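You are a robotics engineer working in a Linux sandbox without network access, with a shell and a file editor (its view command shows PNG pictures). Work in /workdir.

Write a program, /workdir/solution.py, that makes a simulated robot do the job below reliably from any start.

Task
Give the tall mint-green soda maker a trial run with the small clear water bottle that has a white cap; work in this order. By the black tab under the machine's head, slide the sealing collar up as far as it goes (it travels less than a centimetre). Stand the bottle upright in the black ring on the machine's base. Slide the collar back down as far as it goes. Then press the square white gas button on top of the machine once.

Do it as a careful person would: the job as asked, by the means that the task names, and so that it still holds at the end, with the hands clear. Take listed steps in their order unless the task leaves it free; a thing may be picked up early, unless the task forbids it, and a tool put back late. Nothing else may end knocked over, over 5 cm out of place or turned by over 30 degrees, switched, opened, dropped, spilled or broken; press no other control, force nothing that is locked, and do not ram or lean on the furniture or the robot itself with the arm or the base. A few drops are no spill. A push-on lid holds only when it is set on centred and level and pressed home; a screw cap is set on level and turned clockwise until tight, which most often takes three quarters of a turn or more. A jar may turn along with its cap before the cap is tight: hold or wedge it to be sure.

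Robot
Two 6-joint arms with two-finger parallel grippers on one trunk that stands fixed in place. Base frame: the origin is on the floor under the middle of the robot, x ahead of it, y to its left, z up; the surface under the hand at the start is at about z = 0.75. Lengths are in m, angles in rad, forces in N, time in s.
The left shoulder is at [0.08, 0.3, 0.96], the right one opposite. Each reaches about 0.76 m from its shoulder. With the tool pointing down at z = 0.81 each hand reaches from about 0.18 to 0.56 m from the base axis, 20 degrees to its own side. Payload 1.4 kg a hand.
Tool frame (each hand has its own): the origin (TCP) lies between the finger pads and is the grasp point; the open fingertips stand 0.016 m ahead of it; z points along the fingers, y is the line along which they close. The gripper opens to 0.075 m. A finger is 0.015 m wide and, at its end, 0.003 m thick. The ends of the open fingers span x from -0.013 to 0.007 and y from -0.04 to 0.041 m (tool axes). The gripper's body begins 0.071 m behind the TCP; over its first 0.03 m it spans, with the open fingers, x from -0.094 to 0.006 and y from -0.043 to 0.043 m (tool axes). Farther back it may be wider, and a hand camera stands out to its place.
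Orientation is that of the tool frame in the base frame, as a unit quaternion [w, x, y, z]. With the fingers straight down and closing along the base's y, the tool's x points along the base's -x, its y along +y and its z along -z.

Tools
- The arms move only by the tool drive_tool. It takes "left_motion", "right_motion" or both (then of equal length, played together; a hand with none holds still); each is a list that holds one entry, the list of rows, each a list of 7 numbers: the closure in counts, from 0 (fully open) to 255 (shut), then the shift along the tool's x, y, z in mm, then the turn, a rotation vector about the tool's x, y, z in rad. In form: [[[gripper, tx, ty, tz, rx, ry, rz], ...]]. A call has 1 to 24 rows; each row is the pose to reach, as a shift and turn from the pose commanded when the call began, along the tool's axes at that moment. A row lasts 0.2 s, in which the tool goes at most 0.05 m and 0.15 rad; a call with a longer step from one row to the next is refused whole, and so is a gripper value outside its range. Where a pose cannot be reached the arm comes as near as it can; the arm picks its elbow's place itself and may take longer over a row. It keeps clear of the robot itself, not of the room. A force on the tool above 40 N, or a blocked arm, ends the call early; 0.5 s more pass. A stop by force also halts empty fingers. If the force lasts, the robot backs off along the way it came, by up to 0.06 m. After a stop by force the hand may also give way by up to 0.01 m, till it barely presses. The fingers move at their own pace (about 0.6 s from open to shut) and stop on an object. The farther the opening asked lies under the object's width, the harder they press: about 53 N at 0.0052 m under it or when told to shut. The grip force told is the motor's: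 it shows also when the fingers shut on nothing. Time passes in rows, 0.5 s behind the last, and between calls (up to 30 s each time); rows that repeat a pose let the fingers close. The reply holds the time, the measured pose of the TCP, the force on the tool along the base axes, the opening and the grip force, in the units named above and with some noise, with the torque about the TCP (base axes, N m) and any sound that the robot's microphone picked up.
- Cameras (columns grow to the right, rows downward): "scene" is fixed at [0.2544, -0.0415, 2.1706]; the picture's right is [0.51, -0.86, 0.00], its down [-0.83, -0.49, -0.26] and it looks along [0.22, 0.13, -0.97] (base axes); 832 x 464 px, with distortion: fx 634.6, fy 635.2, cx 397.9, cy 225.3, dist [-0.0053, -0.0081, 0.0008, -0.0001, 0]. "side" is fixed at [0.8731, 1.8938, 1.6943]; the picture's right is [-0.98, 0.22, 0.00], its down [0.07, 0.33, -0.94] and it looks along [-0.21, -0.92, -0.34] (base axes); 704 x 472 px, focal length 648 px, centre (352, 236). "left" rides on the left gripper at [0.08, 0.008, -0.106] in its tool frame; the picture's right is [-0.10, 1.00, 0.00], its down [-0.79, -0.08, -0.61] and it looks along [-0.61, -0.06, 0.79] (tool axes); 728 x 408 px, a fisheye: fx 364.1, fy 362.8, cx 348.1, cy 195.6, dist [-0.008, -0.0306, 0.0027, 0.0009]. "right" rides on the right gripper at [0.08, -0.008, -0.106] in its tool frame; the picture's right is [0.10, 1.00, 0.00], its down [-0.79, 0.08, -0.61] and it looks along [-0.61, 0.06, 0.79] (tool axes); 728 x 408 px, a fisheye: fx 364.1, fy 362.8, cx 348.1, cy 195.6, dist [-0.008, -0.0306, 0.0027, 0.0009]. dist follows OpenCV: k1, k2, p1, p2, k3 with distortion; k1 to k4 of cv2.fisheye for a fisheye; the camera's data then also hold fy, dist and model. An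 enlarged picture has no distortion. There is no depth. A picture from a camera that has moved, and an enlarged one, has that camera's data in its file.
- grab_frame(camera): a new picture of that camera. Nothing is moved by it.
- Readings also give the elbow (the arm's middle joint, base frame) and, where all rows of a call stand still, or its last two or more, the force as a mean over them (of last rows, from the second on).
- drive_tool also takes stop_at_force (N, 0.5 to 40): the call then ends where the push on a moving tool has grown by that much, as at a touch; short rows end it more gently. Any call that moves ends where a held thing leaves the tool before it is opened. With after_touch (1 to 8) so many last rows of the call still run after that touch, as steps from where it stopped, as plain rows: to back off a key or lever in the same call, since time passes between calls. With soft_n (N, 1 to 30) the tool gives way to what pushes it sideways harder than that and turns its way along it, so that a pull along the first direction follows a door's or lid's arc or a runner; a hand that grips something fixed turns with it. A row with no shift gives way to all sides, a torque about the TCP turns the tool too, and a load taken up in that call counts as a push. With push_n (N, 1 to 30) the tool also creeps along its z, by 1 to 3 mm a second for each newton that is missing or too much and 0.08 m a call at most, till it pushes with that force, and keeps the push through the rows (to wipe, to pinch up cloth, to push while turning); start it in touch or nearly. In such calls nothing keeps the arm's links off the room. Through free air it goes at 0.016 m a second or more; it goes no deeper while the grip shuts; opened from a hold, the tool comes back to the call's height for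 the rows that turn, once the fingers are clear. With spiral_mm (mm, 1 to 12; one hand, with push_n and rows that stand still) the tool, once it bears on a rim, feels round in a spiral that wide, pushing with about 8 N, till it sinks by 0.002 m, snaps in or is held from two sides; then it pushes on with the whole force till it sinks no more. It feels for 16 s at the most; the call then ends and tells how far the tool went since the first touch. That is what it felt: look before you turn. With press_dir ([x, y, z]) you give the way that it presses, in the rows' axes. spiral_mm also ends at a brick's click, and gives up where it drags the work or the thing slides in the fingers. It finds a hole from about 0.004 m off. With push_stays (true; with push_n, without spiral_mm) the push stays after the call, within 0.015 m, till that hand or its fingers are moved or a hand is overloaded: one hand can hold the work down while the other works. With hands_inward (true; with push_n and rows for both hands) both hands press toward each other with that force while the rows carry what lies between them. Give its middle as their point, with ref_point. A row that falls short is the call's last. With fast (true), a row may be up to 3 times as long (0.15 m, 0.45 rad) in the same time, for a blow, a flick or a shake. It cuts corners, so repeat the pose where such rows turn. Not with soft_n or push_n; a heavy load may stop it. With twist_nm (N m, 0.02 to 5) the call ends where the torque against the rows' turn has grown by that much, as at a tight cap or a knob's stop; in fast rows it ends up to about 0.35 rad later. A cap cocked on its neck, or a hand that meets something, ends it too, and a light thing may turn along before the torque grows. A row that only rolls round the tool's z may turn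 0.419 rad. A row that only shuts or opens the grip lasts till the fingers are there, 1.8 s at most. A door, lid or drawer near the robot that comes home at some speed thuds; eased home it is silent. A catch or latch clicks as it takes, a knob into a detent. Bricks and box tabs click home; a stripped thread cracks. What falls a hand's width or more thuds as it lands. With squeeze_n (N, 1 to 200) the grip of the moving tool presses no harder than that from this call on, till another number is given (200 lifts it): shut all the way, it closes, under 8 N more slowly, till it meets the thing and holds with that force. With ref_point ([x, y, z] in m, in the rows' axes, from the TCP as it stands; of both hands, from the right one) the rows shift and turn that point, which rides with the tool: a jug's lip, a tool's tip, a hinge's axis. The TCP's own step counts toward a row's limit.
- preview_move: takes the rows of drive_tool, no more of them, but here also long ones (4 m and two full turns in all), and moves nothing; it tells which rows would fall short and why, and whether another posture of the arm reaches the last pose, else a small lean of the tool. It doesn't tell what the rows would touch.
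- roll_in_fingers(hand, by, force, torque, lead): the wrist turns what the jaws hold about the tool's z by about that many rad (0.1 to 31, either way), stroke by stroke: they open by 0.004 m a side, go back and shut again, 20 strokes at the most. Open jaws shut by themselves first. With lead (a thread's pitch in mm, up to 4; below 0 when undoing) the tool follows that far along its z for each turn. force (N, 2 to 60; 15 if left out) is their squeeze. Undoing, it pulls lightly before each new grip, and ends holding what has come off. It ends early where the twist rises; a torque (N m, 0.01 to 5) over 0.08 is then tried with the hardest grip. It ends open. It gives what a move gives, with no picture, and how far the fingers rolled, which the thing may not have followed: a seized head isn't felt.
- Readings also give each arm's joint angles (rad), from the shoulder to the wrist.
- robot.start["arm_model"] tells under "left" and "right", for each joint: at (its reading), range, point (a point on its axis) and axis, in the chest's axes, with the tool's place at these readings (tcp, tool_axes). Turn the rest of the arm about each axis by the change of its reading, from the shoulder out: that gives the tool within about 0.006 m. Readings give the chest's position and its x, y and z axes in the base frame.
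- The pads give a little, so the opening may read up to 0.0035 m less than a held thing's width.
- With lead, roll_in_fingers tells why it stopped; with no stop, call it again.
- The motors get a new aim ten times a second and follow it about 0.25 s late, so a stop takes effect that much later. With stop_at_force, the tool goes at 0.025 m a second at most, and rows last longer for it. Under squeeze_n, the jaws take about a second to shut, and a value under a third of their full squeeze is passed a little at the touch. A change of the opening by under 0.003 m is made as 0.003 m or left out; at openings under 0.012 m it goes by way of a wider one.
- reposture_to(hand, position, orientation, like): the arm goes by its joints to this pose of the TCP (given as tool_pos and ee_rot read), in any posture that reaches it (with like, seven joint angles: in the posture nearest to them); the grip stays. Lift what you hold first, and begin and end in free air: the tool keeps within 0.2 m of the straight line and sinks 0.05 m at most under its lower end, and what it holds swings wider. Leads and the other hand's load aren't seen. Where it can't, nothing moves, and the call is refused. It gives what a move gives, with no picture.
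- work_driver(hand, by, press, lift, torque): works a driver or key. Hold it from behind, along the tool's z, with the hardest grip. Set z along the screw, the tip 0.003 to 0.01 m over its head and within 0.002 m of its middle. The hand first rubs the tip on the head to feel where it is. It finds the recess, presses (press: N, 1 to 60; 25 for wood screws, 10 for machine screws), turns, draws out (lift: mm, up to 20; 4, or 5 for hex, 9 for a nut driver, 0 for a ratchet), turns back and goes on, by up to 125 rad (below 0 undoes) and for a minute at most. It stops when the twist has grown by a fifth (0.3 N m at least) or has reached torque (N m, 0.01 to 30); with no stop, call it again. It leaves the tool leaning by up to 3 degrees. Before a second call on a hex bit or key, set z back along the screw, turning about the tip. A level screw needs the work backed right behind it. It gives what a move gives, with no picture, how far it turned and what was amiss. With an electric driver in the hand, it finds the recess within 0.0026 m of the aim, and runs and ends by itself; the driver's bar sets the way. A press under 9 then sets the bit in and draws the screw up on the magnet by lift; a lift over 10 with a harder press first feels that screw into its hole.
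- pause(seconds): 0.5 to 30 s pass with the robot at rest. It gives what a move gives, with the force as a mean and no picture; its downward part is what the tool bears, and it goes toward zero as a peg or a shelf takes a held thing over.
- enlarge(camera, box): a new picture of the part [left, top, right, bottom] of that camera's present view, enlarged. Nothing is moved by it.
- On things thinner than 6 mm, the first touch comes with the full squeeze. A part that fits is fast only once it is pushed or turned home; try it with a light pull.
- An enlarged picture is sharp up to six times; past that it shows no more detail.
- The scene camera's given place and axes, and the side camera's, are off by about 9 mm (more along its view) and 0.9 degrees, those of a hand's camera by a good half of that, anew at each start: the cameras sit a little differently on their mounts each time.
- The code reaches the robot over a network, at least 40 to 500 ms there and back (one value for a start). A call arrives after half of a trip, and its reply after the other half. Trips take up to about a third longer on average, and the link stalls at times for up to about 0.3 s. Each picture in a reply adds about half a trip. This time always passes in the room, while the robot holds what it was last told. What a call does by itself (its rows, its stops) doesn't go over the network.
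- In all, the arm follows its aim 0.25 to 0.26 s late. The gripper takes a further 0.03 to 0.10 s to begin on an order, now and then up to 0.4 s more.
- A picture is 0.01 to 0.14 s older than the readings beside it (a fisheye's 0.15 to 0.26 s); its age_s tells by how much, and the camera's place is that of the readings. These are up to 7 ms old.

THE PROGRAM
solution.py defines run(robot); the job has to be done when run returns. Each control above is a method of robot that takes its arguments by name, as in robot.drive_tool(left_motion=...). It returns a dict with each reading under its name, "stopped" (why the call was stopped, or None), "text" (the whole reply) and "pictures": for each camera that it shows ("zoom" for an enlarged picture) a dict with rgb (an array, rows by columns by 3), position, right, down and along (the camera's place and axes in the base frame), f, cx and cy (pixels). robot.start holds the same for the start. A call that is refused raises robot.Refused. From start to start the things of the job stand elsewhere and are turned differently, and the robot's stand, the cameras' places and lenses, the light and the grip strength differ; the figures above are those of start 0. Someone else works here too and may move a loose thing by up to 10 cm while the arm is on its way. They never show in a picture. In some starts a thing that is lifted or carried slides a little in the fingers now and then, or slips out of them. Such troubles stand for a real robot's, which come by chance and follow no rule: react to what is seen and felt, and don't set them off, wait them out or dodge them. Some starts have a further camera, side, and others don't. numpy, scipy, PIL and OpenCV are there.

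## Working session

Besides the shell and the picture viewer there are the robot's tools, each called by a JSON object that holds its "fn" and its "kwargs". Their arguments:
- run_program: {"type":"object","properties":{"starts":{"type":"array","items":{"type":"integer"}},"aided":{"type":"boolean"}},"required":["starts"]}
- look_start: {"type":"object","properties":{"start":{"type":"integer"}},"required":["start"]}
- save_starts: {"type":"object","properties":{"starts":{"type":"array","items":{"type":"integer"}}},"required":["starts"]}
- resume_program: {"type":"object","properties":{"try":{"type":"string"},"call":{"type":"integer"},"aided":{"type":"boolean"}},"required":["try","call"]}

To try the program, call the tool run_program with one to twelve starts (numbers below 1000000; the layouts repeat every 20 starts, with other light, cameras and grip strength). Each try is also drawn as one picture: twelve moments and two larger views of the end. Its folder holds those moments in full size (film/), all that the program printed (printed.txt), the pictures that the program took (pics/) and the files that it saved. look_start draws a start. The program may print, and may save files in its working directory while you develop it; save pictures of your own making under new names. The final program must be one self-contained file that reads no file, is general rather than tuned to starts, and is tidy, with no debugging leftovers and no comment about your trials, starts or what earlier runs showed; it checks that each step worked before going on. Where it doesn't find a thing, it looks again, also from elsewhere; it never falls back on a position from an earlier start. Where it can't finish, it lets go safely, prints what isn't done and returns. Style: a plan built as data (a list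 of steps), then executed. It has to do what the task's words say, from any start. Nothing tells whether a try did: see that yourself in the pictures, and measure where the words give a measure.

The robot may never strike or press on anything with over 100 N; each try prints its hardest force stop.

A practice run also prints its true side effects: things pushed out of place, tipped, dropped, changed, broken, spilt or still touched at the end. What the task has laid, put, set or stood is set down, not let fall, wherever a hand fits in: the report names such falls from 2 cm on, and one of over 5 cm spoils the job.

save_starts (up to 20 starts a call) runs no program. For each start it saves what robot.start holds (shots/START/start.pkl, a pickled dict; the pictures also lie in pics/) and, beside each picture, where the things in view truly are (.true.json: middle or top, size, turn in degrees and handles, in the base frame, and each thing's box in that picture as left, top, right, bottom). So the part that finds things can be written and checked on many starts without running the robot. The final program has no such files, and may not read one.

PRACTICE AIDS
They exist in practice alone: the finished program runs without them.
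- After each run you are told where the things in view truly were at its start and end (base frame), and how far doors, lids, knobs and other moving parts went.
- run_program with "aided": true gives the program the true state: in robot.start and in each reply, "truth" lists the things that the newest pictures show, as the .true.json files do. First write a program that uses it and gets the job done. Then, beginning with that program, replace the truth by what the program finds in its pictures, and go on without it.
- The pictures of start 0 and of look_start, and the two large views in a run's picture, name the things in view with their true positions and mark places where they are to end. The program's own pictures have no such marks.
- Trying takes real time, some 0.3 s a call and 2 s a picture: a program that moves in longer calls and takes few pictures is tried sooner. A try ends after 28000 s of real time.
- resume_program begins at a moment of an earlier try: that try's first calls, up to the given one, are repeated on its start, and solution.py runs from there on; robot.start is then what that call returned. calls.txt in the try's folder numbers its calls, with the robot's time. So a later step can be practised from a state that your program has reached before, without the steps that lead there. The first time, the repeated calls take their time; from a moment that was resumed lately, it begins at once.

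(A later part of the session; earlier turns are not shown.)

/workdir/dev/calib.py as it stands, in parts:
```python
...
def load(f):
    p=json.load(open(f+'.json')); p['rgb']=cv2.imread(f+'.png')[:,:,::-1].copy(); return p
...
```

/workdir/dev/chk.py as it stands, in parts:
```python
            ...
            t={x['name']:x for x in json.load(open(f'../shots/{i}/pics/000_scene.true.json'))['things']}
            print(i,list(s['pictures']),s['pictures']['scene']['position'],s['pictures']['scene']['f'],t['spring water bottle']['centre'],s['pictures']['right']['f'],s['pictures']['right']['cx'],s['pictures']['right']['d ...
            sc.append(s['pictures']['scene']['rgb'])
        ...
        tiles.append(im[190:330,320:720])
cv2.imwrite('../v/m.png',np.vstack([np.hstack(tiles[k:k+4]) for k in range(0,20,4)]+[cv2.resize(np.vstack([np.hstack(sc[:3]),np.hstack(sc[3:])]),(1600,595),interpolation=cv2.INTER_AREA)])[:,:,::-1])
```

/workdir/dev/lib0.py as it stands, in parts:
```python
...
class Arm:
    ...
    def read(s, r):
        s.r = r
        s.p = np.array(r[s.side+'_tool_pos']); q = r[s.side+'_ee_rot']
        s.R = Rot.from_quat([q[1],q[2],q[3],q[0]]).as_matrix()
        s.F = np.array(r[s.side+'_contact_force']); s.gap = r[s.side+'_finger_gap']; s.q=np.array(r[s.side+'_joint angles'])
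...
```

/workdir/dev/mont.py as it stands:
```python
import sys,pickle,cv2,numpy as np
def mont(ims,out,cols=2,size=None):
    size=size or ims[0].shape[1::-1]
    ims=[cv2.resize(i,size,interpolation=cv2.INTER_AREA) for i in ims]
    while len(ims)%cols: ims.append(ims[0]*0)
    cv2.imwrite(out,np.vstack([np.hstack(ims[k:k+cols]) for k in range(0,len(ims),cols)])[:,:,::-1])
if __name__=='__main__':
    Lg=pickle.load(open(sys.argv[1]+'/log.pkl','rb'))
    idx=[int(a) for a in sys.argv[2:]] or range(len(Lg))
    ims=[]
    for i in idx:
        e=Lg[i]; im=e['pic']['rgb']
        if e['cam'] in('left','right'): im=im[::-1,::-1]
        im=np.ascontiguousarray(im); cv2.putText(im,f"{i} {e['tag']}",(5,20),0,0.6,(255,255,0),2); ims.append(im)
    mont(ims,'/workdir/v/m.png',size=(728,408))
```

View /workdir/v/m.png

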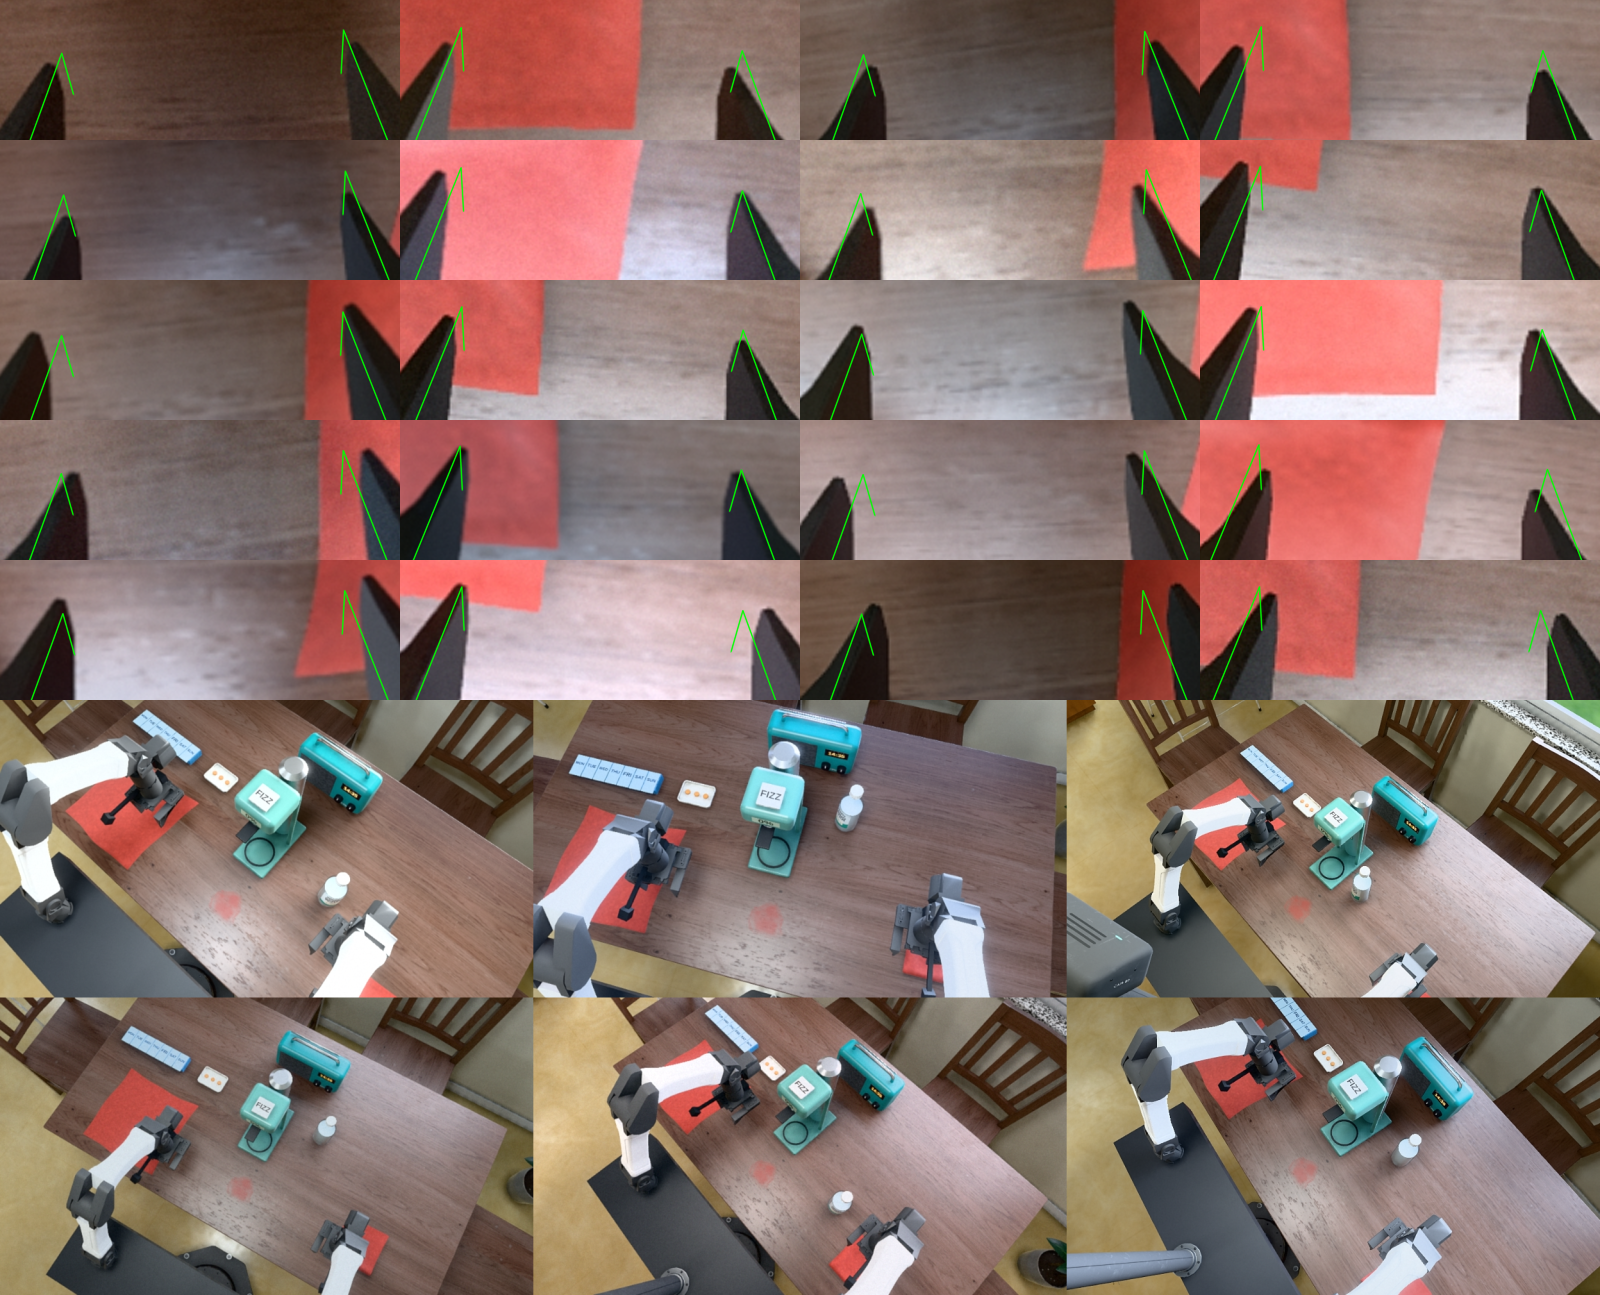

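```bash
cd /workdir/dev; cat > a_vision.py <<'EOF'
"""Trial run of the soda maker: collar up, bottle into the ring, collar down, gas button once.

The machine, the bottle and the fingers are found by fitting their outlines to the pictures.
The same fits tell where each hand truly is. Poses are 4 x 4 matrices in the base frame; the
machine's own frame has its origin in the middle of the ring, x to its back and z up.
"""
from collections import namedtuple

import cv2
import numpy as np
from scipy.spatial.transform import Rotation

rad = np.radians
X, Y, Z = np.eye(3)

TABLE_Z = 0.75

# The machine, in its own frame.
BASE_THICKNESS = 0.014
BASE = ((-0.06, -0.06, -BASE_THICKNESS), (0.16, 0.06, 0.0))
RING_INNER, RING_OUTER, RING_HEIGHT = 0.0412, 0.0467, 0.003
POSTS, POST_RADIUS = ((0.08, 0.048), (0.08, -0.048)), 0.006
HEAD = ((-0.035, -0.057, 0.263), (0.078, 0.057, 0.322))
DISPLAY = ((-0.035, 0.0, 0.292), 0.0302, 0.0112)
GAS_LABEL = ((0.0805, 0.0, 0.136), 0.0148, 0.0076)
BUTTON = ((-0.015, -0.025, 0.322), (0.035, 0.025, 0.33))
TAB = ((-0.075, -0.016, 0.2355), (-0.03, 0.016, 0.2405))
GASKET_RADIUS, GASKET_Z = 0.024, 0.232
COLLAR_TRAVEL = 0.0075

# The bottle, from the middle of its foot.
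BOTTLE_RADIUS, WATER_RADIUS, WATER_Z = 0.031, 0.0298, 0.115
CAP_RADIUS, CAP_Z, BOTTLE_HEIGHT = 0.016, 0.181, 0.2

# A finger's outline in the tool frame: (x, z) of its inner face, (thickness, z) of its underside.
FULL_GAP = 0.075
FINGER_FACE = ((0.004, 0.016), (-0.007, 0.014), (-0.022, -0.008), (-0.04, -0.03), (-0.058, -0.046))
FINGER_BACK = ((0.003, 0.014), (0.008, -0.01), (0.016, -0.035), (0.024, -0.055))


# ---------------------------------------------------------------- poses

def unit(v):
    return v / np.linalg.norm(v, axis=-1, keepdims=True)


def pose_of(place=(0, 0, 0), turn=(0, 0, 0)):
    """A pose from a place and a rotation vector."""
    pose = np.eye(4)
    pose[:3, :3] = Rotation.from_rotvec(turn).as_matrix()
    pose[:3, 3] = place
    return pose


def turn_of(pose):
    return Rotation.from_matrix(pose[:3, :3]).as_rotvec()


def inverse(pose):
    return np.linalg.inv(pose)


def carry(pose, points):
    return np.asarray(points, float) @ pose[:3, :3].T + pose[:3, 3]


def about(pivot, turn, shift=(0, 0, 0)):
    """The motion that turns about a pivot and then shifts."""
    return pose_of(np.add(pivot, shift), turn) @ pose_of(np.negative(pivot))


def levelling(pose, pivot, height):
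    """The least turn about the pivot, and the rise, that stand a pose upright at a height."""
    axis = np.cross(pose[:3, 2], Z)
    motion = about(pivot, axis / np.sinc(lean_of(pose) / np.pi))
    return pose_of(Z * (height - (motion @ pose)[2, 3])) @ motion


def lean_of(pose):
    return np.arccos(np.clip(pose[2, 2], -1, 1))


def bearing(v):
    return np.arctan2(v[1], v[0])


def ahead(heading):
    return np.array([np.cos(heading), np.sin(heading), 0.0])


def facing(place, heading, pitch):
    """A tool pose whose fingers close level and point along a heading, pitched down."""
    return pose_of(place, Z * heading) @ pose_of(turn=Y * (np.pi / 2 + pitch))


# ---------------------------------------------------------------- outlines

MINT, DARK, PALE, EITHER = range(4)
Edges = namedtuple("Edges", "points along outward kind")


def join(parts):
    return Edges(*(np.concatenate(field) for field in zip(*parts)))


def only(edges, keep):
    return Edges(*(field[keep] for field in edges))


def segment(a, b, outward, kind, spacing):
    a, b = np.array(a, float), np.array(b, float)
    n = max(2, round(np.linalg.norm(b - a) / spacing))
    points = a + np.outer((np.arange(n) + 0.5) / n, b - a)
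    return Edges(points, np.tile(unit(b - a), (n, 1)), np.tile(outward, (n, 1)), np.full(n, kind))


def rod_sides(a, b, radius, eye, kind, spacing, sector=()):
    """The two lines along which a round rod is seen to end, where they lie in a sector."""
    a, b = np.array(a, float), np.array(b, float)
    along = unit(b - a)
    to_eye = eye - a - along * ((eye - a) @ along)
    sine = min(radius / np.linalg.norm(to_eye), 1.0)
    across = np.cross(along, unit(to_eye)) * np.sqrt(1 - sine ** 2)
    normals = (unit(to_eye) * sine + across, unit(to_eye) * sine - across)
    return [segment(a + radius * n, b + radius * n, n, kind, spacing)
            for n in normals if all(n @ side > 0 for side in sector)]


def box_outline(box, rounding, eye, kind, spacing, axes=(0, 1)):
    low, high = np.add(box[0], rounding), np.subtract(box[1], rounding)
    parts = []
    for axis in axes:
        u, v = np.delete(np.eye(3), axis, 0)
        for sector in ((u, v), (u, -v), (-u, v), (-u, -v)):
            a = np.where(sum(sector) > 0, high, low)
            b = np.where(np.arange(3) == axis, high, a)
            parts += rod_sides(a, b, rounding, eye, kind, spacing, sector)
    return parts


def front_panel(panel, eye, kind):
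    """The border of a panel that faces the machine's front."""
    middle, u, v = np.array(panel[0]), panel[1] * Y, panel[2] * Z
    if unit(eye - middle) @ X > -0.25:
        return []
    return [segment(middle + a - b, middle + a + b, unit(a), kind, 0.004)
            for a, b in ((u, v), (-u, v), (v, u), (-v, u))]


def rim(radius, z, eye, near, outward, kind, n):
    """The near or far half of a level circle; outward is +1, -1 (radial) or a direction."""
    angles = bearing(eye) + (0 if near else np.pi) + np.linspace(-1.35, 1.35, n)
    radial = np.column_stack([np.cos(angles), np.sin(angles), np.zeros(n)])
    outward = radial * outward if np.isscalar(outward) else np.tile(outward, (n, 1))
    return Edges(radial * radius + Z * z, np.cross(Z, radial), outward, np.full(n, kind))


def behind_box(points, eye, box, margin):
    ray = eye - points + 1e-9
    a, b = (np.subtract(box[0], margin) - points) / ray, (np.add(box[1], margin) - points) / ray
    return np.maximum(a, b).min(1) > np.maximum(np.minimum(a, b).max(1), 0)


def behind_can(points, eye, middle, radius, low, high):
    ray, start = eye - points + 1e-9, points[:, :2] - middle
    a, b = (ray[:, :2] ** 2).sum(1), (start * ray[:, :2]).sum(1)
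    root = np.sqrt(np.maximum(b * b - a * ((start ** 2).sum(1) - radius ** 2), 0))
    ends = np.array([low - points[:, 2], high - points[:, 2]]) / ray[:, 2]
    enter = np.maximum(np.maximum((-b - root) / a, ends.min(0)), 0)
    return np.minimum(np.minimum((-b + root) / a, ends.max(0)), 1) > enter


def behind_collar(points, eye):
    sweep = (TAB[0], np.add(TAB[1], Z * COLLAR_TRAVEL))
    return behind_box(points, eye, sweep, 0.002) | behind_can(points, eye, (0, 0), 0.028, GASKET_Z, 0.252)


def machine_outline(eye):
    """The edges of the machine's fixed parts that show from a place in its frame."""
    low = box_outline(BASE, 0.006, eye, MINT, 0.009)
    if unit(eye)[2] > 0.12:
        low += [rim(RING_OUTER, 0, eye, True, 1, DARK, 16), rim(RING_OUTER, RING_HEIGHT, eye, False, 1, DARK, 16),
                rim(RING_INNER, RING_HEIGHT, eye, True, -1, DARK, 16), rim(RING_INNER, 0, eye, False, -1, DARK, 16)]
    for post in POSTS:
        low += rod_sides((*post, 0.03), (*post, 0.25), POST_RADIUS, eye, MINT, 0.012)
    low = join(low + front_panel(GAS_LABEL, eye, MINT))
    hidden = behind_box(low.points, eye, HEAD, -0.002)
    for post in POSTS:
        hidden |= behind_can(low.points, eye, post, POST_RADIUS - 0.001, 0, 0.26)
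    high = box_outline(HEAD, 0.015, eye, MINT, 0.008, (0, 1, 2)) + front_panel(DISPLAY, eye, PALE)
    if unit(eye - BUTTON[1])[2] > 0.25:
        high += box_outline(BUTTON, 0.001, eye, PALE, 0.005)
    edges = join([only(low, ~hidden)] + high)
    gas_cylinder = behind_can(edges.points, eye, (0.116, 0), 0.034, 0, 0.315)
    return only(edges, ~gas_cylinder & ~behind_collar(edges.points, eye))


def collar_outline(eye):
    """The edges of the tab and of the gasket under the collar, with the collar down."""
    gasket = only(rim(GASKET_RADIUS, GASKET_Z, eye, eye[2] > GASKET_Z, -Z, DARK, 18), slice(2, -2))
    return join(box_outline(TAB, 0.002, eye, DARK, 0.003) + [gasket])


def bottle_outline(eye):
    """The edges of the bottle's body, water level and cap."""
    side = (BOTTLE_RADIUS + WATER_RADIUS) / 2
    parts = rod_sides(Z * 0.008, Z * WATER_Z, side, eye, EITHER, 0.005)
    parts += rod_sides(Z * CAP_Z, Z * BOTTLE_HEIGHT, CAP_RADIUS, eye, EITHER, 0.003)
    slope = unit(eye - Z * WATER_Z)[2]
    if slope > 0.1:
        parts += [rim(WATER_RADIUS, WATER_Z, eye, True, -Z, PALE, 14)]
    parts += [rim(WATER_RADIUS, WATER_Z, eye, slope < 0, Z, PALE, 14),
              rim(WATER_RADIUS, 0.001, eye, True, -Z, EITHER, 12)]
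    cap = [rim(CAP_RADIUS, BOTTLE_HEIGHT, eye, eye[2] < BOTTLE_HEIGHT, Z, EITHER, 10),
           rim(CAP_RADIUS, CAP_Z, eye, True, -Z, EITHER, 8)]
    body = join(parts)
    under_cap = behind_can(body.points, eye, (0, 0), CAP_RADIUS - 0.001, CAP_Z - 0.008, BOTTLE_HEIGHT)
    return join([only(body, ~under_cap)] + cap)


def finger_corners(side, gap):
    face = [(x, side * gap / 2, z) for x, z in FINGER_FACE]
    back = [(0.006, side * (gap / 2 + thickness), z) for thickness, z in FINGER_BACK]
    return face, back


def fingers_outline(_eye):
    """The edges of the open fingers as their hand's camera sees them."""
    parts = []
    for side in (1, -1):
        face, back = finger_corners(side, FULL_GAP)
        parts += [segment(a, b, -side * Y, DARK, 0.002) for a, b in zip(face, face[1:])]
        parts += [segment(a, b, side * Y, DARK, 0.002) for a, b in zip(back, back[1:])]
        parts += [segment(face[0], (0.004, back[0][1], face[0][2]), Z, DARK, 0.0006)]
    return join(parts)


# ---------------------------------------------------------------- pictures

class View:
    """A picture with its camera; maps holds each pixel's greenness and log brightness."""

    def __init__(self, picture):
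        self.rgb = picture["rgb"]
        self.place = np.eye(4)
        axes = np.column_stack([picture[name] for name in ("right", "down", "along")])
        self.place[:3] = np.column_stack([Rotation.from_matrix(axes).as_matrix(), picture["position"]])
        self.focal = np.array([picture["f"], picture.get("fy", picture["f"])])
        self.centre = np.array([picture["cx"], picture["cy"]])
        self.fisheye = picture.get("model") == "fisheye"
        self.dist = np.asarray(picture.get("dist", np.zeros(5)), float)
        smooth = cv2.GaussianBlur(self.rgb.astype(np.float32), (0, 0), 0.7)
        red, green = smooth[..., 0], smooth[..., 1]
        self.maps = np.dstack([(green - red) / (green + red + 40), np.log(smooth.mean(2) + 25)])
        self.clear = np.zeros(self.rgb.shape[:2], np.uint8)
        self.clear[3:-3, 3:-3] = 1

    @property
    def eye(self):
        return self.place[:3, 3]

    def pixels(self, points):
        seen = carry(inverse(self.place), points)
        across = np.linalg.norm(seen[..., :2], axis=-1) + 1e-12
        angle = np.minimum(np.arctan2(across, seen[..., 2]), 1.3 if self.fisheye else 0.95)
        if self.fisheye:
            radius = angle * np.polyval([*self.dist[::-1], 1], angle ** 2)
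        else:
            radius = np.tan(angle) * np.polyval([*self.dist[[4, 1, 0]], 1], np.tan(angle) ** 2)
        return seen[..., :2] * (radius / across)[..., None] * self.focal + self.centre

    def block(self, corners):
        """Marks what lies behind a convex body as not to be used."""
        corners = np.asarray(corners)
        between = ((corners[:, None] + corners) / 2).reshape(-1, 3)
        hull = cv2.convexHull(self.pixels(between).astype(np.int32))
        cv2.fillPoly(self.clear, [hull], 0)
        cv2.polylines(self.clear, [hull], True, 0, 5)

    def shows(self, pixels):
        return lookup(self.clear, pixels) > 0

    def trace(self, edges, pose):
        """The edges' pixels, and the directions there in which they face outward."""
        pixels = self.pixels(carry(pose, edges.points))
        along = self.pixels(carry(pose, edges.points + 1e-4 * edges.along)) - pixels
        normals = unit(along[:, ::-1] * (1, -1) + 1e-12)
        outward = self.pixels(carry(pose, edges.points + 1e-4 * edges.outward)) - pixels
        return pixels, normals * np.where((outward * normals).sum(1) < 0, -1, 1)[:, None]

    def slopes(self, blur):
        maps = cv2.GaussianBlur(self.maps, (0, 0), blur)
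        slopes = np.dstack([cv2.Sobel(maps, -1, 1, 0), cv2.Sobel(maps, -1, 0, 1)]) * (blur * 2.5 / 8)
        return slopes * self.clear[..., None]


def lookup(image, pixels):
    grid = pixels.reshape(len(pixels), -1, 2).astype(np.float32)
    found = cv2.remap(image, grid[..., 0], grid[..., 1], cv2.INTER_LINEAR)
    return found.reshape(pixels.shape[:-1] + image.shape[2:])


def strength(change, kind):
    """How well an outward change of (greenness, brightness) suits each kind of edge."""
    green, bright, kind = change[..., 0] / 0.05, change[..., 1] / 0.13, kind[:, None]
    return np.select([kind == MINT, kind == DARK, kind == PALE], [-green, bright, -bright], np.hypot(green, bright))


def rough_scores(slopes, pixels, normals, kind):
    """For edges placed in many ways (pixels: edge, way, 2), how well each way fits."""
    slope = lookup(slopes, pixels)
    dx, dy = normals[:, None, :1], normals[:, None, 1:]
    across, along = slope[..., :2] * dx + slope[..., 2:] * dy, slope[..., 2:] * dx - slope[..., :2] * dy
    clutter = strength(along, np.full(len(kind), EITHER))
    return np.tanh(strength(across, kind) / (1.5 + 2 * clutter)).sum(0)


def nearest_edges(view, pixels, normals, kind, reach):
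    """For each outline point, the offset of the best edge within reach, and its weight."""
    steps = np.arange(-reach - 1.5, reach + 1.6, 0.5)
    line = pixels[:, None] + steps[:, None] * normals[:, None]
    sideways = normals[:, None, ::-1] * (2, -2)
    profile = sum(lookup(view.maps, line + k * sideways) for k in (-1, 0, 1)) / 3
    response = strength(profile[:, 4:] - profile[:, :-4], kind)
    before, here, after, steps = response[:, :-2], response[:, 1:-1], response[:, 2:], steps[3:-3]
    merit = (here > before) * (here >= after) * (here > 0.5) * np.tanh(here / 2)
    best = np.arange(len(pixels)), (merit * np.exp(-0.5 * (steps / reach) ** 2)).argmax(1)
    bend = np.minimum(before[best] - 2 * here[best] + after[best], -1e-6)
    offsets = steps[best[1]] + np.clip(0.25 * (before[best] - after[best]) / bend, -0.5, 0.5)
    return offsets, merit[best]


# ---------------------------------------------------------------- fitting

Fit = namedtuple("Fit", "pose share hits merit")


class Fitter:
    """Fits an outline to views; the pose may turn about a pivot and shift, by about the spreads."""

    def __init__(self, views, outline, guess, pivot, turn, shift):
        self.views, self.outline, self.guess, self.pivot = views, outline, guess, pivot
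        self.spread = np.r_[np.broadcast_to(turn, 3), np.broadcast_to(shift, 3)]

    def pose(self, state):
        change = state * self.spread
        return about(self.pivot, change[:3], change[3:]) @ self.guess

    def visible(self, view, pose):
        edges = self.outline(carry(inverse(pose), view.eye))
        pixels, normals = view.trace(edges, pose)
        shown = view.shows(pixels)
        return only(edges, shown), pixels[shown], normals[shown]

    def solve(self, state, marks, slack):
        """Moves the pose so that outline points meet their marks, along the normals."""
        def misses(trial):
            pose = self.pose(trial)
            return np.concatenate([((view.pixels(carry(pose, points)) - pixels) * normals).sum(1)
                                   for view, points, pixels, normals, _ in marks])

        for _ in range(3):
            miss = misses(state)
            slope = np.array([misses(state + step) - miss for step in 1e-3 * np.eye(6)]) / 1e-3
            weight = np.concatenate([mark[-1] for mark in marks]) / (1 + (miss / slack) ** 2) / (1 + slack) ** 2
            state = state - np.linalg.solve((slope * weight) @ slope.T + np.eye(6), (slope * weight) @ miss + state)
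        return state

    def refine(self, state, reaches=(7, 5, 3, 2.5)):
        for reach in reaches:
            marks, agree = [], []
            for view in self.views:
                edges, pixels, normals = self.visible(view, self.pose(state))
                if len(pixels):
                    offsets, weight = nearest_edges(view, pixels, normals, edges.kind, reach)
                    marks.append((view, edges.points, pixels + offsets[:, None] * normals, normals, weight))
                    agree.extend(np.sqrt(weight) * np.exp(-0.5 * (offsets / 1.3) ** 2))
            if not marks:
                return Fit(self.guess, 0.0, 0.0, -np.inf)
            state = self.solve(state, marks, reach / 3.5)
        return Fit(self.pose(state), np.mean(agree), np.sum(agree), np.sum(agree) - 0.5 * state @ state)

    def rough_states(self, count):
        """Slides, rolls and scales the outline over the first view; gives the best few starts."""
        view, step = self.views[0], 3
        edges, pixels, normals = self.visible(view, self.guess)
        if len(pixels) < 20:
            return []
        middle = carry(self.guess, edges.points.mean(0))
        distance = np.linalg.norm(middle - view.eye)
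        turn, shift = self.spread[:3].max(), self.spread[3:].max()
        span = 2 * view.focal[0] * np.hypot(turn * np.linalg.norm(middle - self.pivot), shift) / distance
        line = np.arange(-(min(span, 75) // step + 1), min(span, 75) // step + 2) * step
        shifts = np.stack(np.meshgrid(line, line), -1).reshape(-1, 2)
        slopes, centre, trials = view.slopes(step * 0.8), pixels.mean(0), []
        for roll in np.arange(-round(turn / 0.025), round(turn / 0.025) + 1) * 0.04:
            for scale in 1 + np.arange(-round(shift / distance / 0.035), round(shift / distance / 0.035) + 1) * 0.05:
                warp = scale * pose_of(turn=Z * roll)[:2, :2]
                placed = ((pixels - centre) @ warp.T + centre)[:, None] + shifts
                scores = rough_scores(slopes, placed, normals, edges.kind)
                trials += [(scores[k], placed[:, k].copy()) for k in np.argsort(-scores)[:8]]
        chosen = []
        for _, placed in sorted(trials, key=lambda trial: -trial[0]):
            if len(chosen) < count and all(np.abs(placed - other).max() > 8 for other in chosen):
                chosen.append(placed)
        weight = np.ones(len(pixels))
        return [self.solve(np.zeros(6), [(view, edges.points, placed, normals, weight)], 5) for placed in chosen]

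    def best(self):
        fits = [self.refine(state) for state in [np.zeros(6)] + self.rough_states(5)]
        return max(fits, key=lambda fit: fit.merit)


def table_spots(spacing=0.008):
    x, y = np.meshgrid(np.arange(0.28, 0.96, spacing), np.arange(-0.62, 0.5, spacing))
    return np.column_stack([x.ravel(), y.ravel(), np.full(x.size, TABLE_Z)])


def likely_poses(view, outline, spots, yaws, count):
    """The upright poses, among spots and yaws, at which an outline fits a view best."""
    scale = view.focal[0] / np.linalg.norm(np.median(spots, 0) - view.eye) if len(spots) else 0
    slopes, cells, trials = view.slopes(max(1.2, 0.003 * scale)), np.floor(spots[:, :2] / 0.08), []
    for cell in np.unique(cells, axis=0):
        group = spots[(cells == cell).all(1)]
        for yaw in yaws:
            pose = pose_of(group.mean(0), Z * yaw)
            edges = outline(carry(inverse(pose), view.eye))
            placed = view.pixels(carry(pose, edges.points)[:, None] + group - group.mean(0))
            scores = rough_scores(slopes, placed, view.trace(edges, pose)[1], edges.kind) / len(edges.kind)
            trials += [(scores[k], group[k], yaw) for k in np.argsort(-scores)[:3]]
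    chosen = []
    for _, spot, yaw in sorted(trials, key=lambda trial: -trial[0]):
        if len(chosen) < count and all(np.linalg.norm(spot - other[:3, 3]) > 0.03 for other in chosen):
            chosen.append(pose_of(spot, Z * yaw))
    return chosen


def likely_machines(view):
    """Candidate poses of the machine: where its head would stand, the picture must be mint."""
    spots = table_spots() + Z * BASE_THICKNESS
    inside_head = [(0.02 + 0.035 * np.cos(a), 0.04 * np.sin(a), 0.292) for a in np.arange(8) * np.pi / 4]
    green = lookup(view.maps, view.pixels(spots + np.array(inside_head)[:, None]))[..., 0]
    mint = ((green > 0.08) & (green < 0.55)).mean(0) >= 0.5
    return likely_poses(view, machine_outline, spots[mint], rad(np.arange(-48, 49, 8)), 3)


def likely_bottles(view, count):
    """Candidate poses of the standing bottle: its cap and water must be pale."""
    spots = table_spots()
    pixels = view.pixels(spots + Z * np.array([WATER_Z - 0.003, BOTTLE_HEIGHT - 0.005])[:, None, None])
    green, bright = lookup(view.maps, pixels).transpose(2, 0, 1)
    pale = (np.abs(green) < 0.15) & (bright > np.median(view.maps[..., 1]) - 0.2)
    return likely_poses(view, bottle_outline, spots[pale.all(0)], [0.0], count)
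EOF
cat > dv.py <<'EOF'
import sys,pickle,json,time
sys.path.insert(0,'/workdir/dev')
from a_vision import *
from mont import mont
np.set_printoptions(precision=4,suppress=True,linewidth=200)
def start(i): return pickle.load(open(f'/workdir/shots/{i}/start.pkl','rb'))
def truth(i): return {x['name']:x for x in json.load(open(f'/workdir/shots/{i}/pics/000_scene.true.json'))['things']}
def tool(r,side):
    q=list(r[side+'_ee_rot']); T=np.eye(4); T[:3,:3]=Rotation.from_quat(q[1:]+q[:1]).as_matrix(); T[:3,3]=r[side+'_tool_pos']; return T
def draw(view,items,k=1,shade=False):
    im=view.rgb.copy()
    if shade: im[view.clear==0]=im[view.clear==0]//2+np.array([0,0,80],np.uint8)
    im=cv2.resize(im,None,fx=k,fy=k,interpolation=cv2.INTER_CUBIC)
    for outline,pose in items:
        e=outline(carry(inverse(pose),view.eye)); px,n=view.trace(e,pose); ok=view.shows(px); off,w=nearest_edges(view,px,n,e.kind,2.5)
        for u,g,o in zip(px[ok],w[ok],off[ok]): cv2.circle(im,tuple(np.round((u*k+(k-1)/2)*16).astype(int)),17,(255,255,0) if g>0 and abs(o)<1.5 else (255,0,0),-1,cv2.LINE_AA,4)
    return im
EOF
cat > fing.py <<'EOF'
from dv import *
import a_vision as A
from scipy.optimize import least_squares
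V=[]
for i in range(0,40):
    s=start(i)
    for side in('left','right'):
        v=View(s['pictures'][side]); v.place=inverse(tool(s,side))@v.place; v.side=side; V.append(v)
def fitall(V): return [Fitter([v],fingers_outline,np.eye(4),v.eye,rad(0.4),0.004).best() for v in V]
face=np.array(A.FINGER_FACE); back=np.array(A.FINGER_BACK)
for it,reach in enumerate((8,5,3)):
    fits=fitall(V[:40]); print(np.round([f.share for f in fits],2))
    M=np.mean([np.r_[f.pose[:3,3],turn_of(f.pose)] for f in fits],0); print(M)
    obs=[]
    for v,f in zip(V,fits):
        e=fingers_outline(0); px,n=v.trace(e,f.pose); off,w=nearest_edges(v,px,n,e.kind,reach); obs.append((px+off[:,None]*n,n,w))
    import a_vision
    N=[len(p.points) for s_ in (1,) for p in []]
    seg0=A.segment; counts=[]
    def rec(a,b,o,k,sp):
        e=seg0(a,b,o,k,sp); counts.append(len(e.kind)); return e
    A.segment=rec; fingers_outline(0); A.segment=seg0
    def model(x):
        f2,b2=face.copy(),back.copy(); f2[:2,1]+=x[:2]; f2[1:,0]+=x[2:6]; b2[:,0]+=x[6:10]; return f2,b2
    def res(x):
        A.FINGER_FACE,A.FINGER_BACK=model(x); c=iter(counts)
        A.segment=lambda a,b,o,k,sp: seg0(a,b,o,k,np.linalg.norm(np.subtract(b,a))/next(c))
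        P=fingers_outline(0).points; A.segment=seg0
        return np.concatenate([((v.pixels(carry(f.pose,P)+0)-q)*n).sum(1)*w for v,f,(q,n,w) in zip(V,fits,obs)]+[x*3000])
    x=least_squares(res,np.zeros(10),loss='cauchy',f_scale=reach/3,x_scale=1e-3).x
    face,back=model(x); A.FINGER_FACE,A.FINGER_BACK=face,back; print(face.round(4).tolist(),back.round(4).tolist())
mont([draw(v,[(fingers_outline,f.pose)],2)[250:750,300:1150] for v,f in list(zip(V,fits))[:4]],'../v/m.png',2)
EOF
time python3 fing.py
```

```text
[0.53 0.48 0.55 0.63 0.56 0.61 0.67 0.6  0.6  0.57 0.56 0.62 0.62 0.58 0.63 0.64 0.62 0.63 0.61 0.62 0.58 0.55 0.52 0.56 0.55 0.57 0.6  0.64 0.56 0.6  0.62 0.61 0.62 0.66 0.57 0.61 0.53 0.61 0.48
 0.63]
[-0.0009 -0.0005  0.0004 -0.     -0.0095  0.0002]
[[0.004, 0.0182], [-0.0072, 0.0126], [-0.0234, -0.008], [-0.0373, -0.03], [-0.0502, -0.046]] [[0.0029, 0.014], [0.0067, -0.01], [0.0167, -0.035], [0.0244, -0.055]]
[0.8  0.77 0.86 0.88 0.85 0.85 0.88 0.86 0.88 0.89 0.84 0.85 0.88 0.84 0.88 0.9  0.88 0.89 0.88 0.88 0.81 0.83 0.75 0.78 0.77 0.86 0.86 0.82 0.84 0.88 0.89 0.88 0.85 0.9  0.83 0.85 0.77 0.83 0.69
 0.85]
[-0.0007 -0.0005  0.0003  0.0014 -0.0062 -0.0001]
[[0.004, 0.018], [-0.0077, 0.0124], [-0.0234, -0.008], [-0.0374, -0.03], [-0.05, -0.046]] [[0.0028, 0.014], [0.0066, -0.01], [0.0167, -0.035], [0.0247, -0.055]]
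[0.82 0.78 0.88 0.89 0.86 0.86 0.88 0.87 0.89 0.9  0.85 0.86 0.88 0.85 0.89 0.91 0.89 0.89 0.89 0.89 0.82 0.85 0.77 0.79 0.77 0.87 0.86 0.82 0.85 0.89 0.9  0.89 0.86 0.9  0.84 0.85 0.78 0.84 0.7
 0.86]
[-0.0006 -0.0005  0.0003  0.0014 -0.0039 -0.0001]
[[0.004, 0.0179], [-0.008, 0.0125], [-0.0234, -0.008], [-0.0374, -0.03], [-0.0499, -0.046]] [[0.0027, 0.014], [0.0066, -0.01], [0.0167, -0.035], [0.0249, -0.055]]
real	0m10.442s
user	0m10.004s
sys	0m0.753s
```

View /workdir/v/m.png

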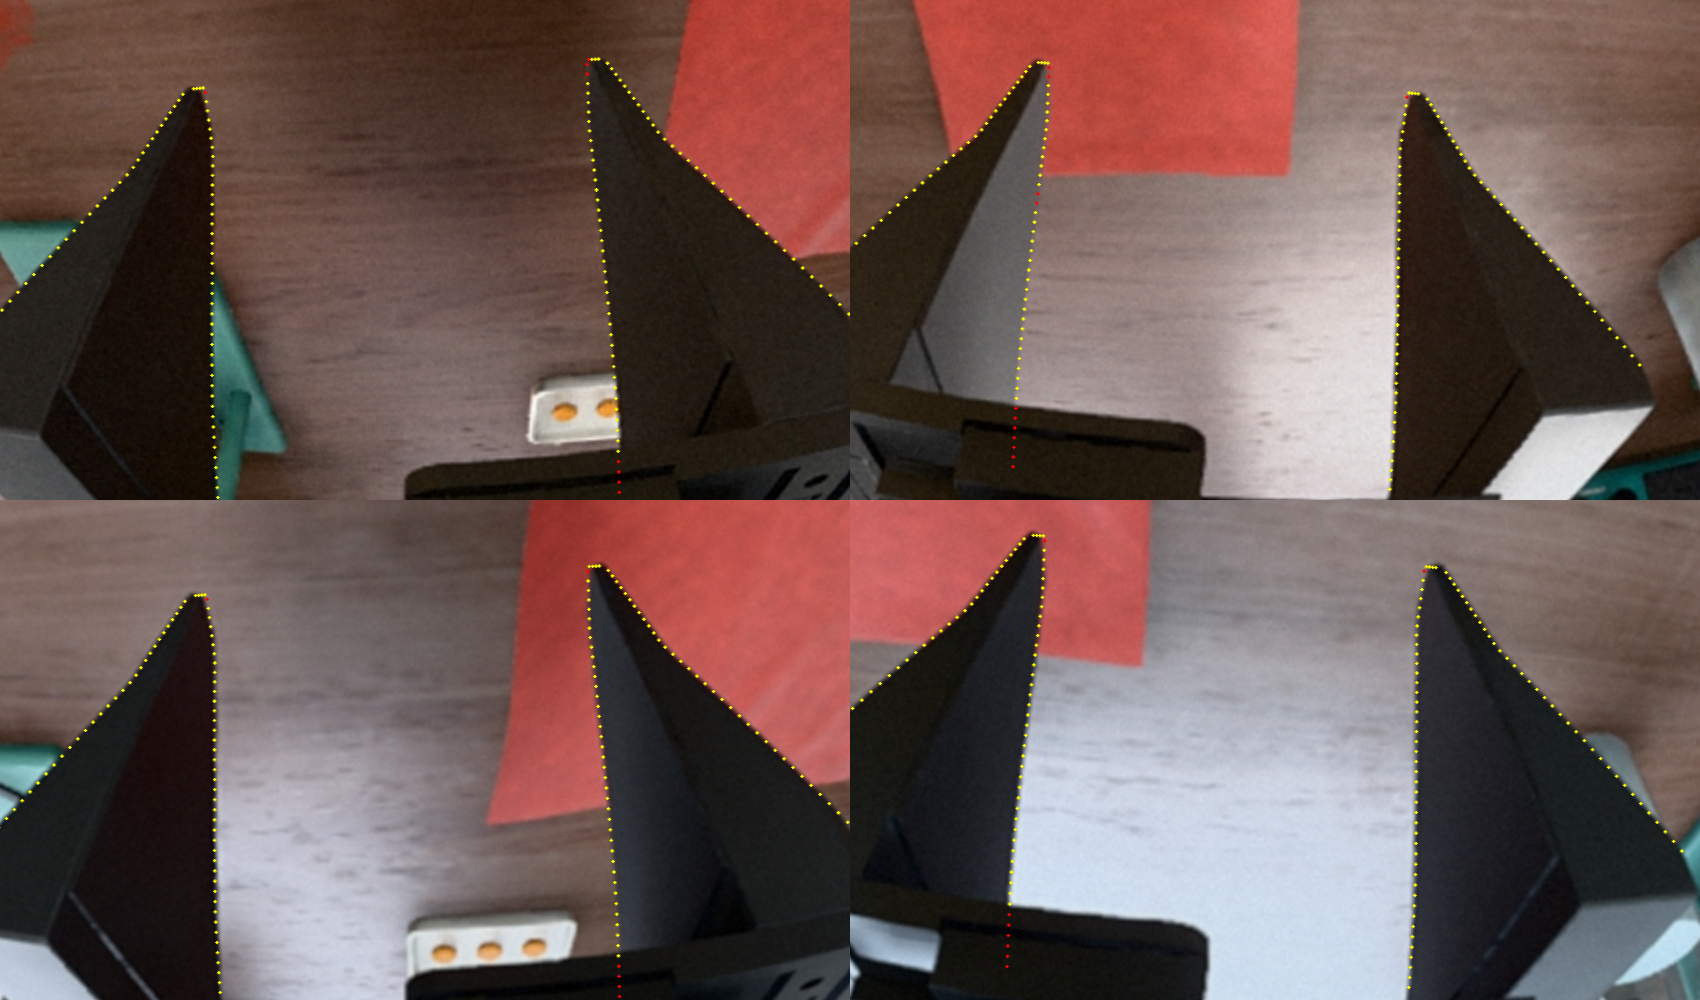

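```bash
cd /workdir/dev; python3 - <<'EOF'
s=open('a_vision.py').read()
import re
s=re.sub(r"FINGER_FACE = .*\n","FINGER_FACE = ((0.004, 0.0175), (-0.008, 0.012), (-0.0234, -0.008), (-0.0374, -0.03), (-0.0437, -0.038))\n",s)
s=re.sub(r"FINGER_BACK = .*\n","FINGER_BACK = ((0.0027, 0.014), (0.0066, -0.01), (0.0167, -0.035), (0.0249, -0.055))\n",s)
open('a_vision.py','w').write(s)
EOF
cat > sc.py <<'EOF'
from dv import *
cam=sys.argv[1]
for i in range(int(sys.argv[2]),int(sys.argv[3])):
    s=start(i); T=truth(i); v=View(s['pictures'][cam]); t0=time.time()
    c=np.array(T['soda maker stand']['top']); b=np.array(T['spring water bottle']['centre'])-[0,0,0.1]
    fits=[Fitter([v],machine_outline,g,carry(g,Z*0.15),(rad(1),rad(1),rad(5)),0.01).best() for g in likely_machines(v)]
    fits.sort(key=lambda f:-f.merit); f=fits[0]; Dm=levelling(f.pose,v.eye,0.764); M=Dm@f.pose; v.place=Dm@v.place; t1=time.time()
    G=likely_bottles(v,6)
    bf=[Fitter([v],bottle_outline,g,g[:3,3],rad(0.3),(0.006,0.006,0.001)).refine(np.zeros(6),(4,3,2.5)) for g in G]
    e=[np.linalg.norm(x.pose[:3,3]-M[:3,3]+c-b) for x in bf]; k=np.argmax([x.share for x in bf])
    print(i,'M',((M[:3,3]-c)*1000).round(0)[:2],'yaw %.1f'%np.degrees(turn_of(M)[2]),[round(float(x.share),2) for x in fits],'| B',((bf[k].pose[:3,3]-M[:3,3]+c-b)*1000).round(0)[:2],'rank',np.argmin(e),k,[round(float(x.share),2) for x in bf],'%.1f %.1f'%(t1-t0,time.time()-t1))
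EOF
python3 sc.py scene 0 40
```

```text
0 M [-5. -2.] yaw -1.5 [0.69, 0.26, 0.14] | B [-2.  0.] rank 0 0 [0.83, 0.38, 0.44, 0.39, 0.43, 0.44] 1.6 0.3
1 M [-2. -5.] yaw 0.2 [0.71, 0.69, 0.24] | B [2. 0.] rank 0 0 [0.72, 0.36, 0.35, 0.33, 0.28, 0.21] 1.8 0.2
2 M [17. -9.] yaw -1.4 [0.76, 0.76, 0.76] | B [-2. -3.] rank 0 0 [0.86, 0.44, 0.46, 0.38, 0.42, 0.45] 1.9 0.2
3 M [  1. -13.] yaw -0.6 [0.75, 0.57, 0.16] | B [-2. -0.] rank 0 0 [0.73, 0.43, 0.37, 0.34, 0.3, 0.31] 1.4 0.2
4 M [-12.   6.] yaw 0.5 [0.72, 0.72, 0.27] | B [ 3. -0.] rank 0 0 [0.76, 0.23, 0.36, 0.39, 0.24, 0.33] 1.5 0.2
5 M [-1.  1.] yaw -0.3 [0.74, 0.74, 0.64] | B [-2.  3.] rank 0 0 [0.6, 0.28, 0.4, 0.4, 0.34, 0.24] 2.2 0.2
6 M [ -7. -10.] yaw -1.0 [0.77, 0.24, 0.24] | B [-1.  3.] rank 0 0 [0.63, 0.34, 0.42, 0.29, 0.42, 0.23] 1.8 0.3
7 M [-7.  2.] yaw -0.2 [0.72, 0.22, 0.17] | B [1. 1.] rank 0 0 [0.76, 0.39, 0.37, 0.33, 0.29, 0.26] 2.6 0.3
8 M [-8. -1.] yaw -0.1 [0.71, 0.21, 0.12] | B [1. 0.] rank 0 0 [0.72, 0.32, 0.28, 0.35, 0.29, 0.22] 1.7 0.2
9 M [-10.   2.] yaw -0.1 [0.66, 0.25, 0.22] | B [0. 1.] rank 0 0 [0.61, 0.34, 0.34, 0.32, 0.27, 0.27] 1.3 0.3
10 M [  4. -15.] yaw -1.4 [0.69, 0.59, 0.55] | B [-2. -4.] rank 0 0 [0.73, 0.31, 0.39, 0.47, 0.4, 0.31] 1.3 0.2
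11 M [5. 4.] yaw -0.5 [0.66, 0.65, 0.25] | B [ 1. -0.] rank 0 0 [0.85, 0.43, 0.36, 0.41, 0.4, 0.37] 1.6 0.3
12 M [-5.  4.] yaw 0.4 [0.7, 0.7, 0.19] | B [2. 2.] rank 0 0 [0.71, 0.36, 0.37, 0.35, 0.23, 0.32] 1.5 0.3
13 M [-4. -0.] yaw -0.6 [0.77, 0.61, 0.24] | B [-0.  2.] rank 0 0 [0.73, 0.31, 0.31, 0.46, 0.34, 0.26] 1.5 0.3
14 M [-0.  3.] yaw 0.1 [0.74, 0.74, 0.74] | B [ 1. -0.] rank 0 0 [0.71, 0.38, 0.35, 0.32, 0.28, 0.26] 1.7 0.2
15 M [-4. -4.] yaw -0.7 [0.72, 0.26, 0.19] | B [-2. -0.] rank 0 0 [0.72, 0.38, 0.35, 0.3, 0.27, 0.37] 1.8 0.3
16 M [ 4. -0.] yaw -0.2 [0.73, 0.26, 0.22] | B [2. 0.] rank 0 0 [0.75, 0.38, 0.35, 0.38, 0.34, 0.08] 1.6 0.3
17 M [-8. -4.] yaw 0.2 [0.66, 0.66, 0.21] | B [2. 1.] rank 0 0 [0.76, 0.35, 0.33, 0.32, 0.4, 0.25] 1.7 0.2
18 M [-8.  3.] yaw 0.0 [0.7, 0.69, 0.18] | B [2. 1.] rank 0 0 [0.71, 0.3, 0.36, 0.37, 0.36, 0.35] 1.4 0.3
19 M [ 0. -6.] yaw -0.3 [0.7, 0.34, 0.21] | B [-0.  2.] rank 0 0 [0.85, 0.32, 0.1, 0.37, 0.33, 0.32] 1.5 0.3
20 M [-6. 15.] yaw -0.1 [0.71, 0.7, 0.15] | B [1. 0.] rank 0 0 [0.78, 0.33, 0.38, 0.37, 0.35, 0.39] 1.8 0.3
21 M [-14. -14.] yaw -0.6 [0.7, 0.7, 0.26] | B [0. 1.] rank 0 0 [0.73, 0.4, 0.41, 0.4, 0.37, 0.34] 1.5 0.3
22 M [ 8. -8.] yaw -0.5 [0.68, 0.69, 0.13] | B [-0.  0.] rank 0 0 [0.62, 0.4, 0.41, 0.37, 0.33, 0.42] 1.4 0.3
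23 M [-1. -6.] yaw -0.7 [0.7, 0.3, 0.14] | B [ 0. -1.] rank 0 0 [0.8, 0.34, 0.33, 0.34, 0.3, 0.34] 1.6 0.2
24 M [-14.  -4.] yaw -0.8 [0.74, 0.59, 0.21] | B [1. 2.] rank 0 0 [0.78, 0.35, 0.28, 0.36, 0.29, 0.24] 1.6 0.3
25 M [-13.  -2.] yaw 0.5 [0.71, 0.71, 0.15] | B [ 5. -1.] rank 0 0 [0.73, 0.39, 0.35, 0.39, 0.28, 0.26] 1.3 0.2
26 M [-13.  -5.] yaw -0.8 [0.71, 0.21, 0.18] | B [1. 2.] rank 0 0 [0.68, 0.39, 0.38, 0.36, 0.34, 0.32] 1.4 0.3
27 M [-9.  6.] yaw 0.3 [0.72, 0.21, 0.18] | B [4. 4.] rank 0 0 [0.76, 0.37, 0.35, 0.37, 0.36, 0.33] 1.8 0.3
28 M [-8.  4.] yaw -0.2 [0.71, 0.27, 0.23] | B [-0.  2.] rank 0 0 [0.67, 0.36, 0.39, 0.41, 0.39, 0.37] 1.4 0.3
29 M [-2.  4.] yaw -0.0 [0.69, 0.25, 0.2] | B [2. 0.] rank 0 0 [0.81, 0.41, 0.32, 0.35, 0.35, 0.24] 1.6 0.3
30 M [-2. -2.] yaw -0.4 [0.73, 0.36, 0.24] | B [-1.  0.] rank 0 0 [0.71, 0.42, 0.29, 0.37, 0.37, 0.4] 1.5 0.3
31 M [-10.   3.] yaw -0.2 [0.65, 0.64, 0.24] | B [2. 1.] rank 0 0 [0.76, 0.37, 0.27, 0.31, 0.35, 0.26] 1.3 0.2
32 M [ 8. -4.] yaw -1.0 [0.71, 0.71, 0.23] | B [-2. -0.] rank 0 0 [0.76, 0.39, 0.37, 0.32, 0.34, 0.3] 1.6 0.2
33 M [3. 9.] yaw -0.6 [0.69, 0.68, 0.17] | B [-1. -0.] rank 0 0 [0.67, 0.41, 0.37, 0.32, 0.28, 0.25] 1.8 0.3
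34 M [2. 6.] yaw -0.0 [0.74, 0.74, 0.73] | B [1. 0.] rank 0 0 [0.84, 0.31, 0.27, 0.32, 0.28, 0.18] 1.7 0.2
35 M [-10.  27.] yaw 0.4 [0.59, 0.31, 0.27] | B [2. 1.] rank 0 0 [0.79, 0.46, 0.36, 0.34, 0.5, 0.48] 1.7 0.2
36 M [-11. -17.] yaw -0.1 [0.75, 0.24, 0.19] | B [2. 1.] rank 0 0 [0.75, 0.37, 0.37, 0.27, 0.39, 0.28] 1.9 0.2
37 M [-14.  -6.] yaw 0.1 [0.71, 0.41, 0.24] | B [2. 2.] rank 0 0 [0.82, 0.45, 0.36, 0.41, 0.27, 0.3] 1.5 0.3
38 M [ 1. -8.] yaw 0.5 [0.53, 0.53, 0.22] | B [0. 1.] rank 0 0 [0.85, 0.35, 0.35, 0.34, 0.44, 0.29] 2.0 0.2
39 M [-2. -1.] yaw 0.3 [0.77, 0.22, 0.2] | B [1. 1.] rank 0 0 [0.39, 0.26, 0.21, 0.35, 0.28, 0.25] 1.9 0.3
```

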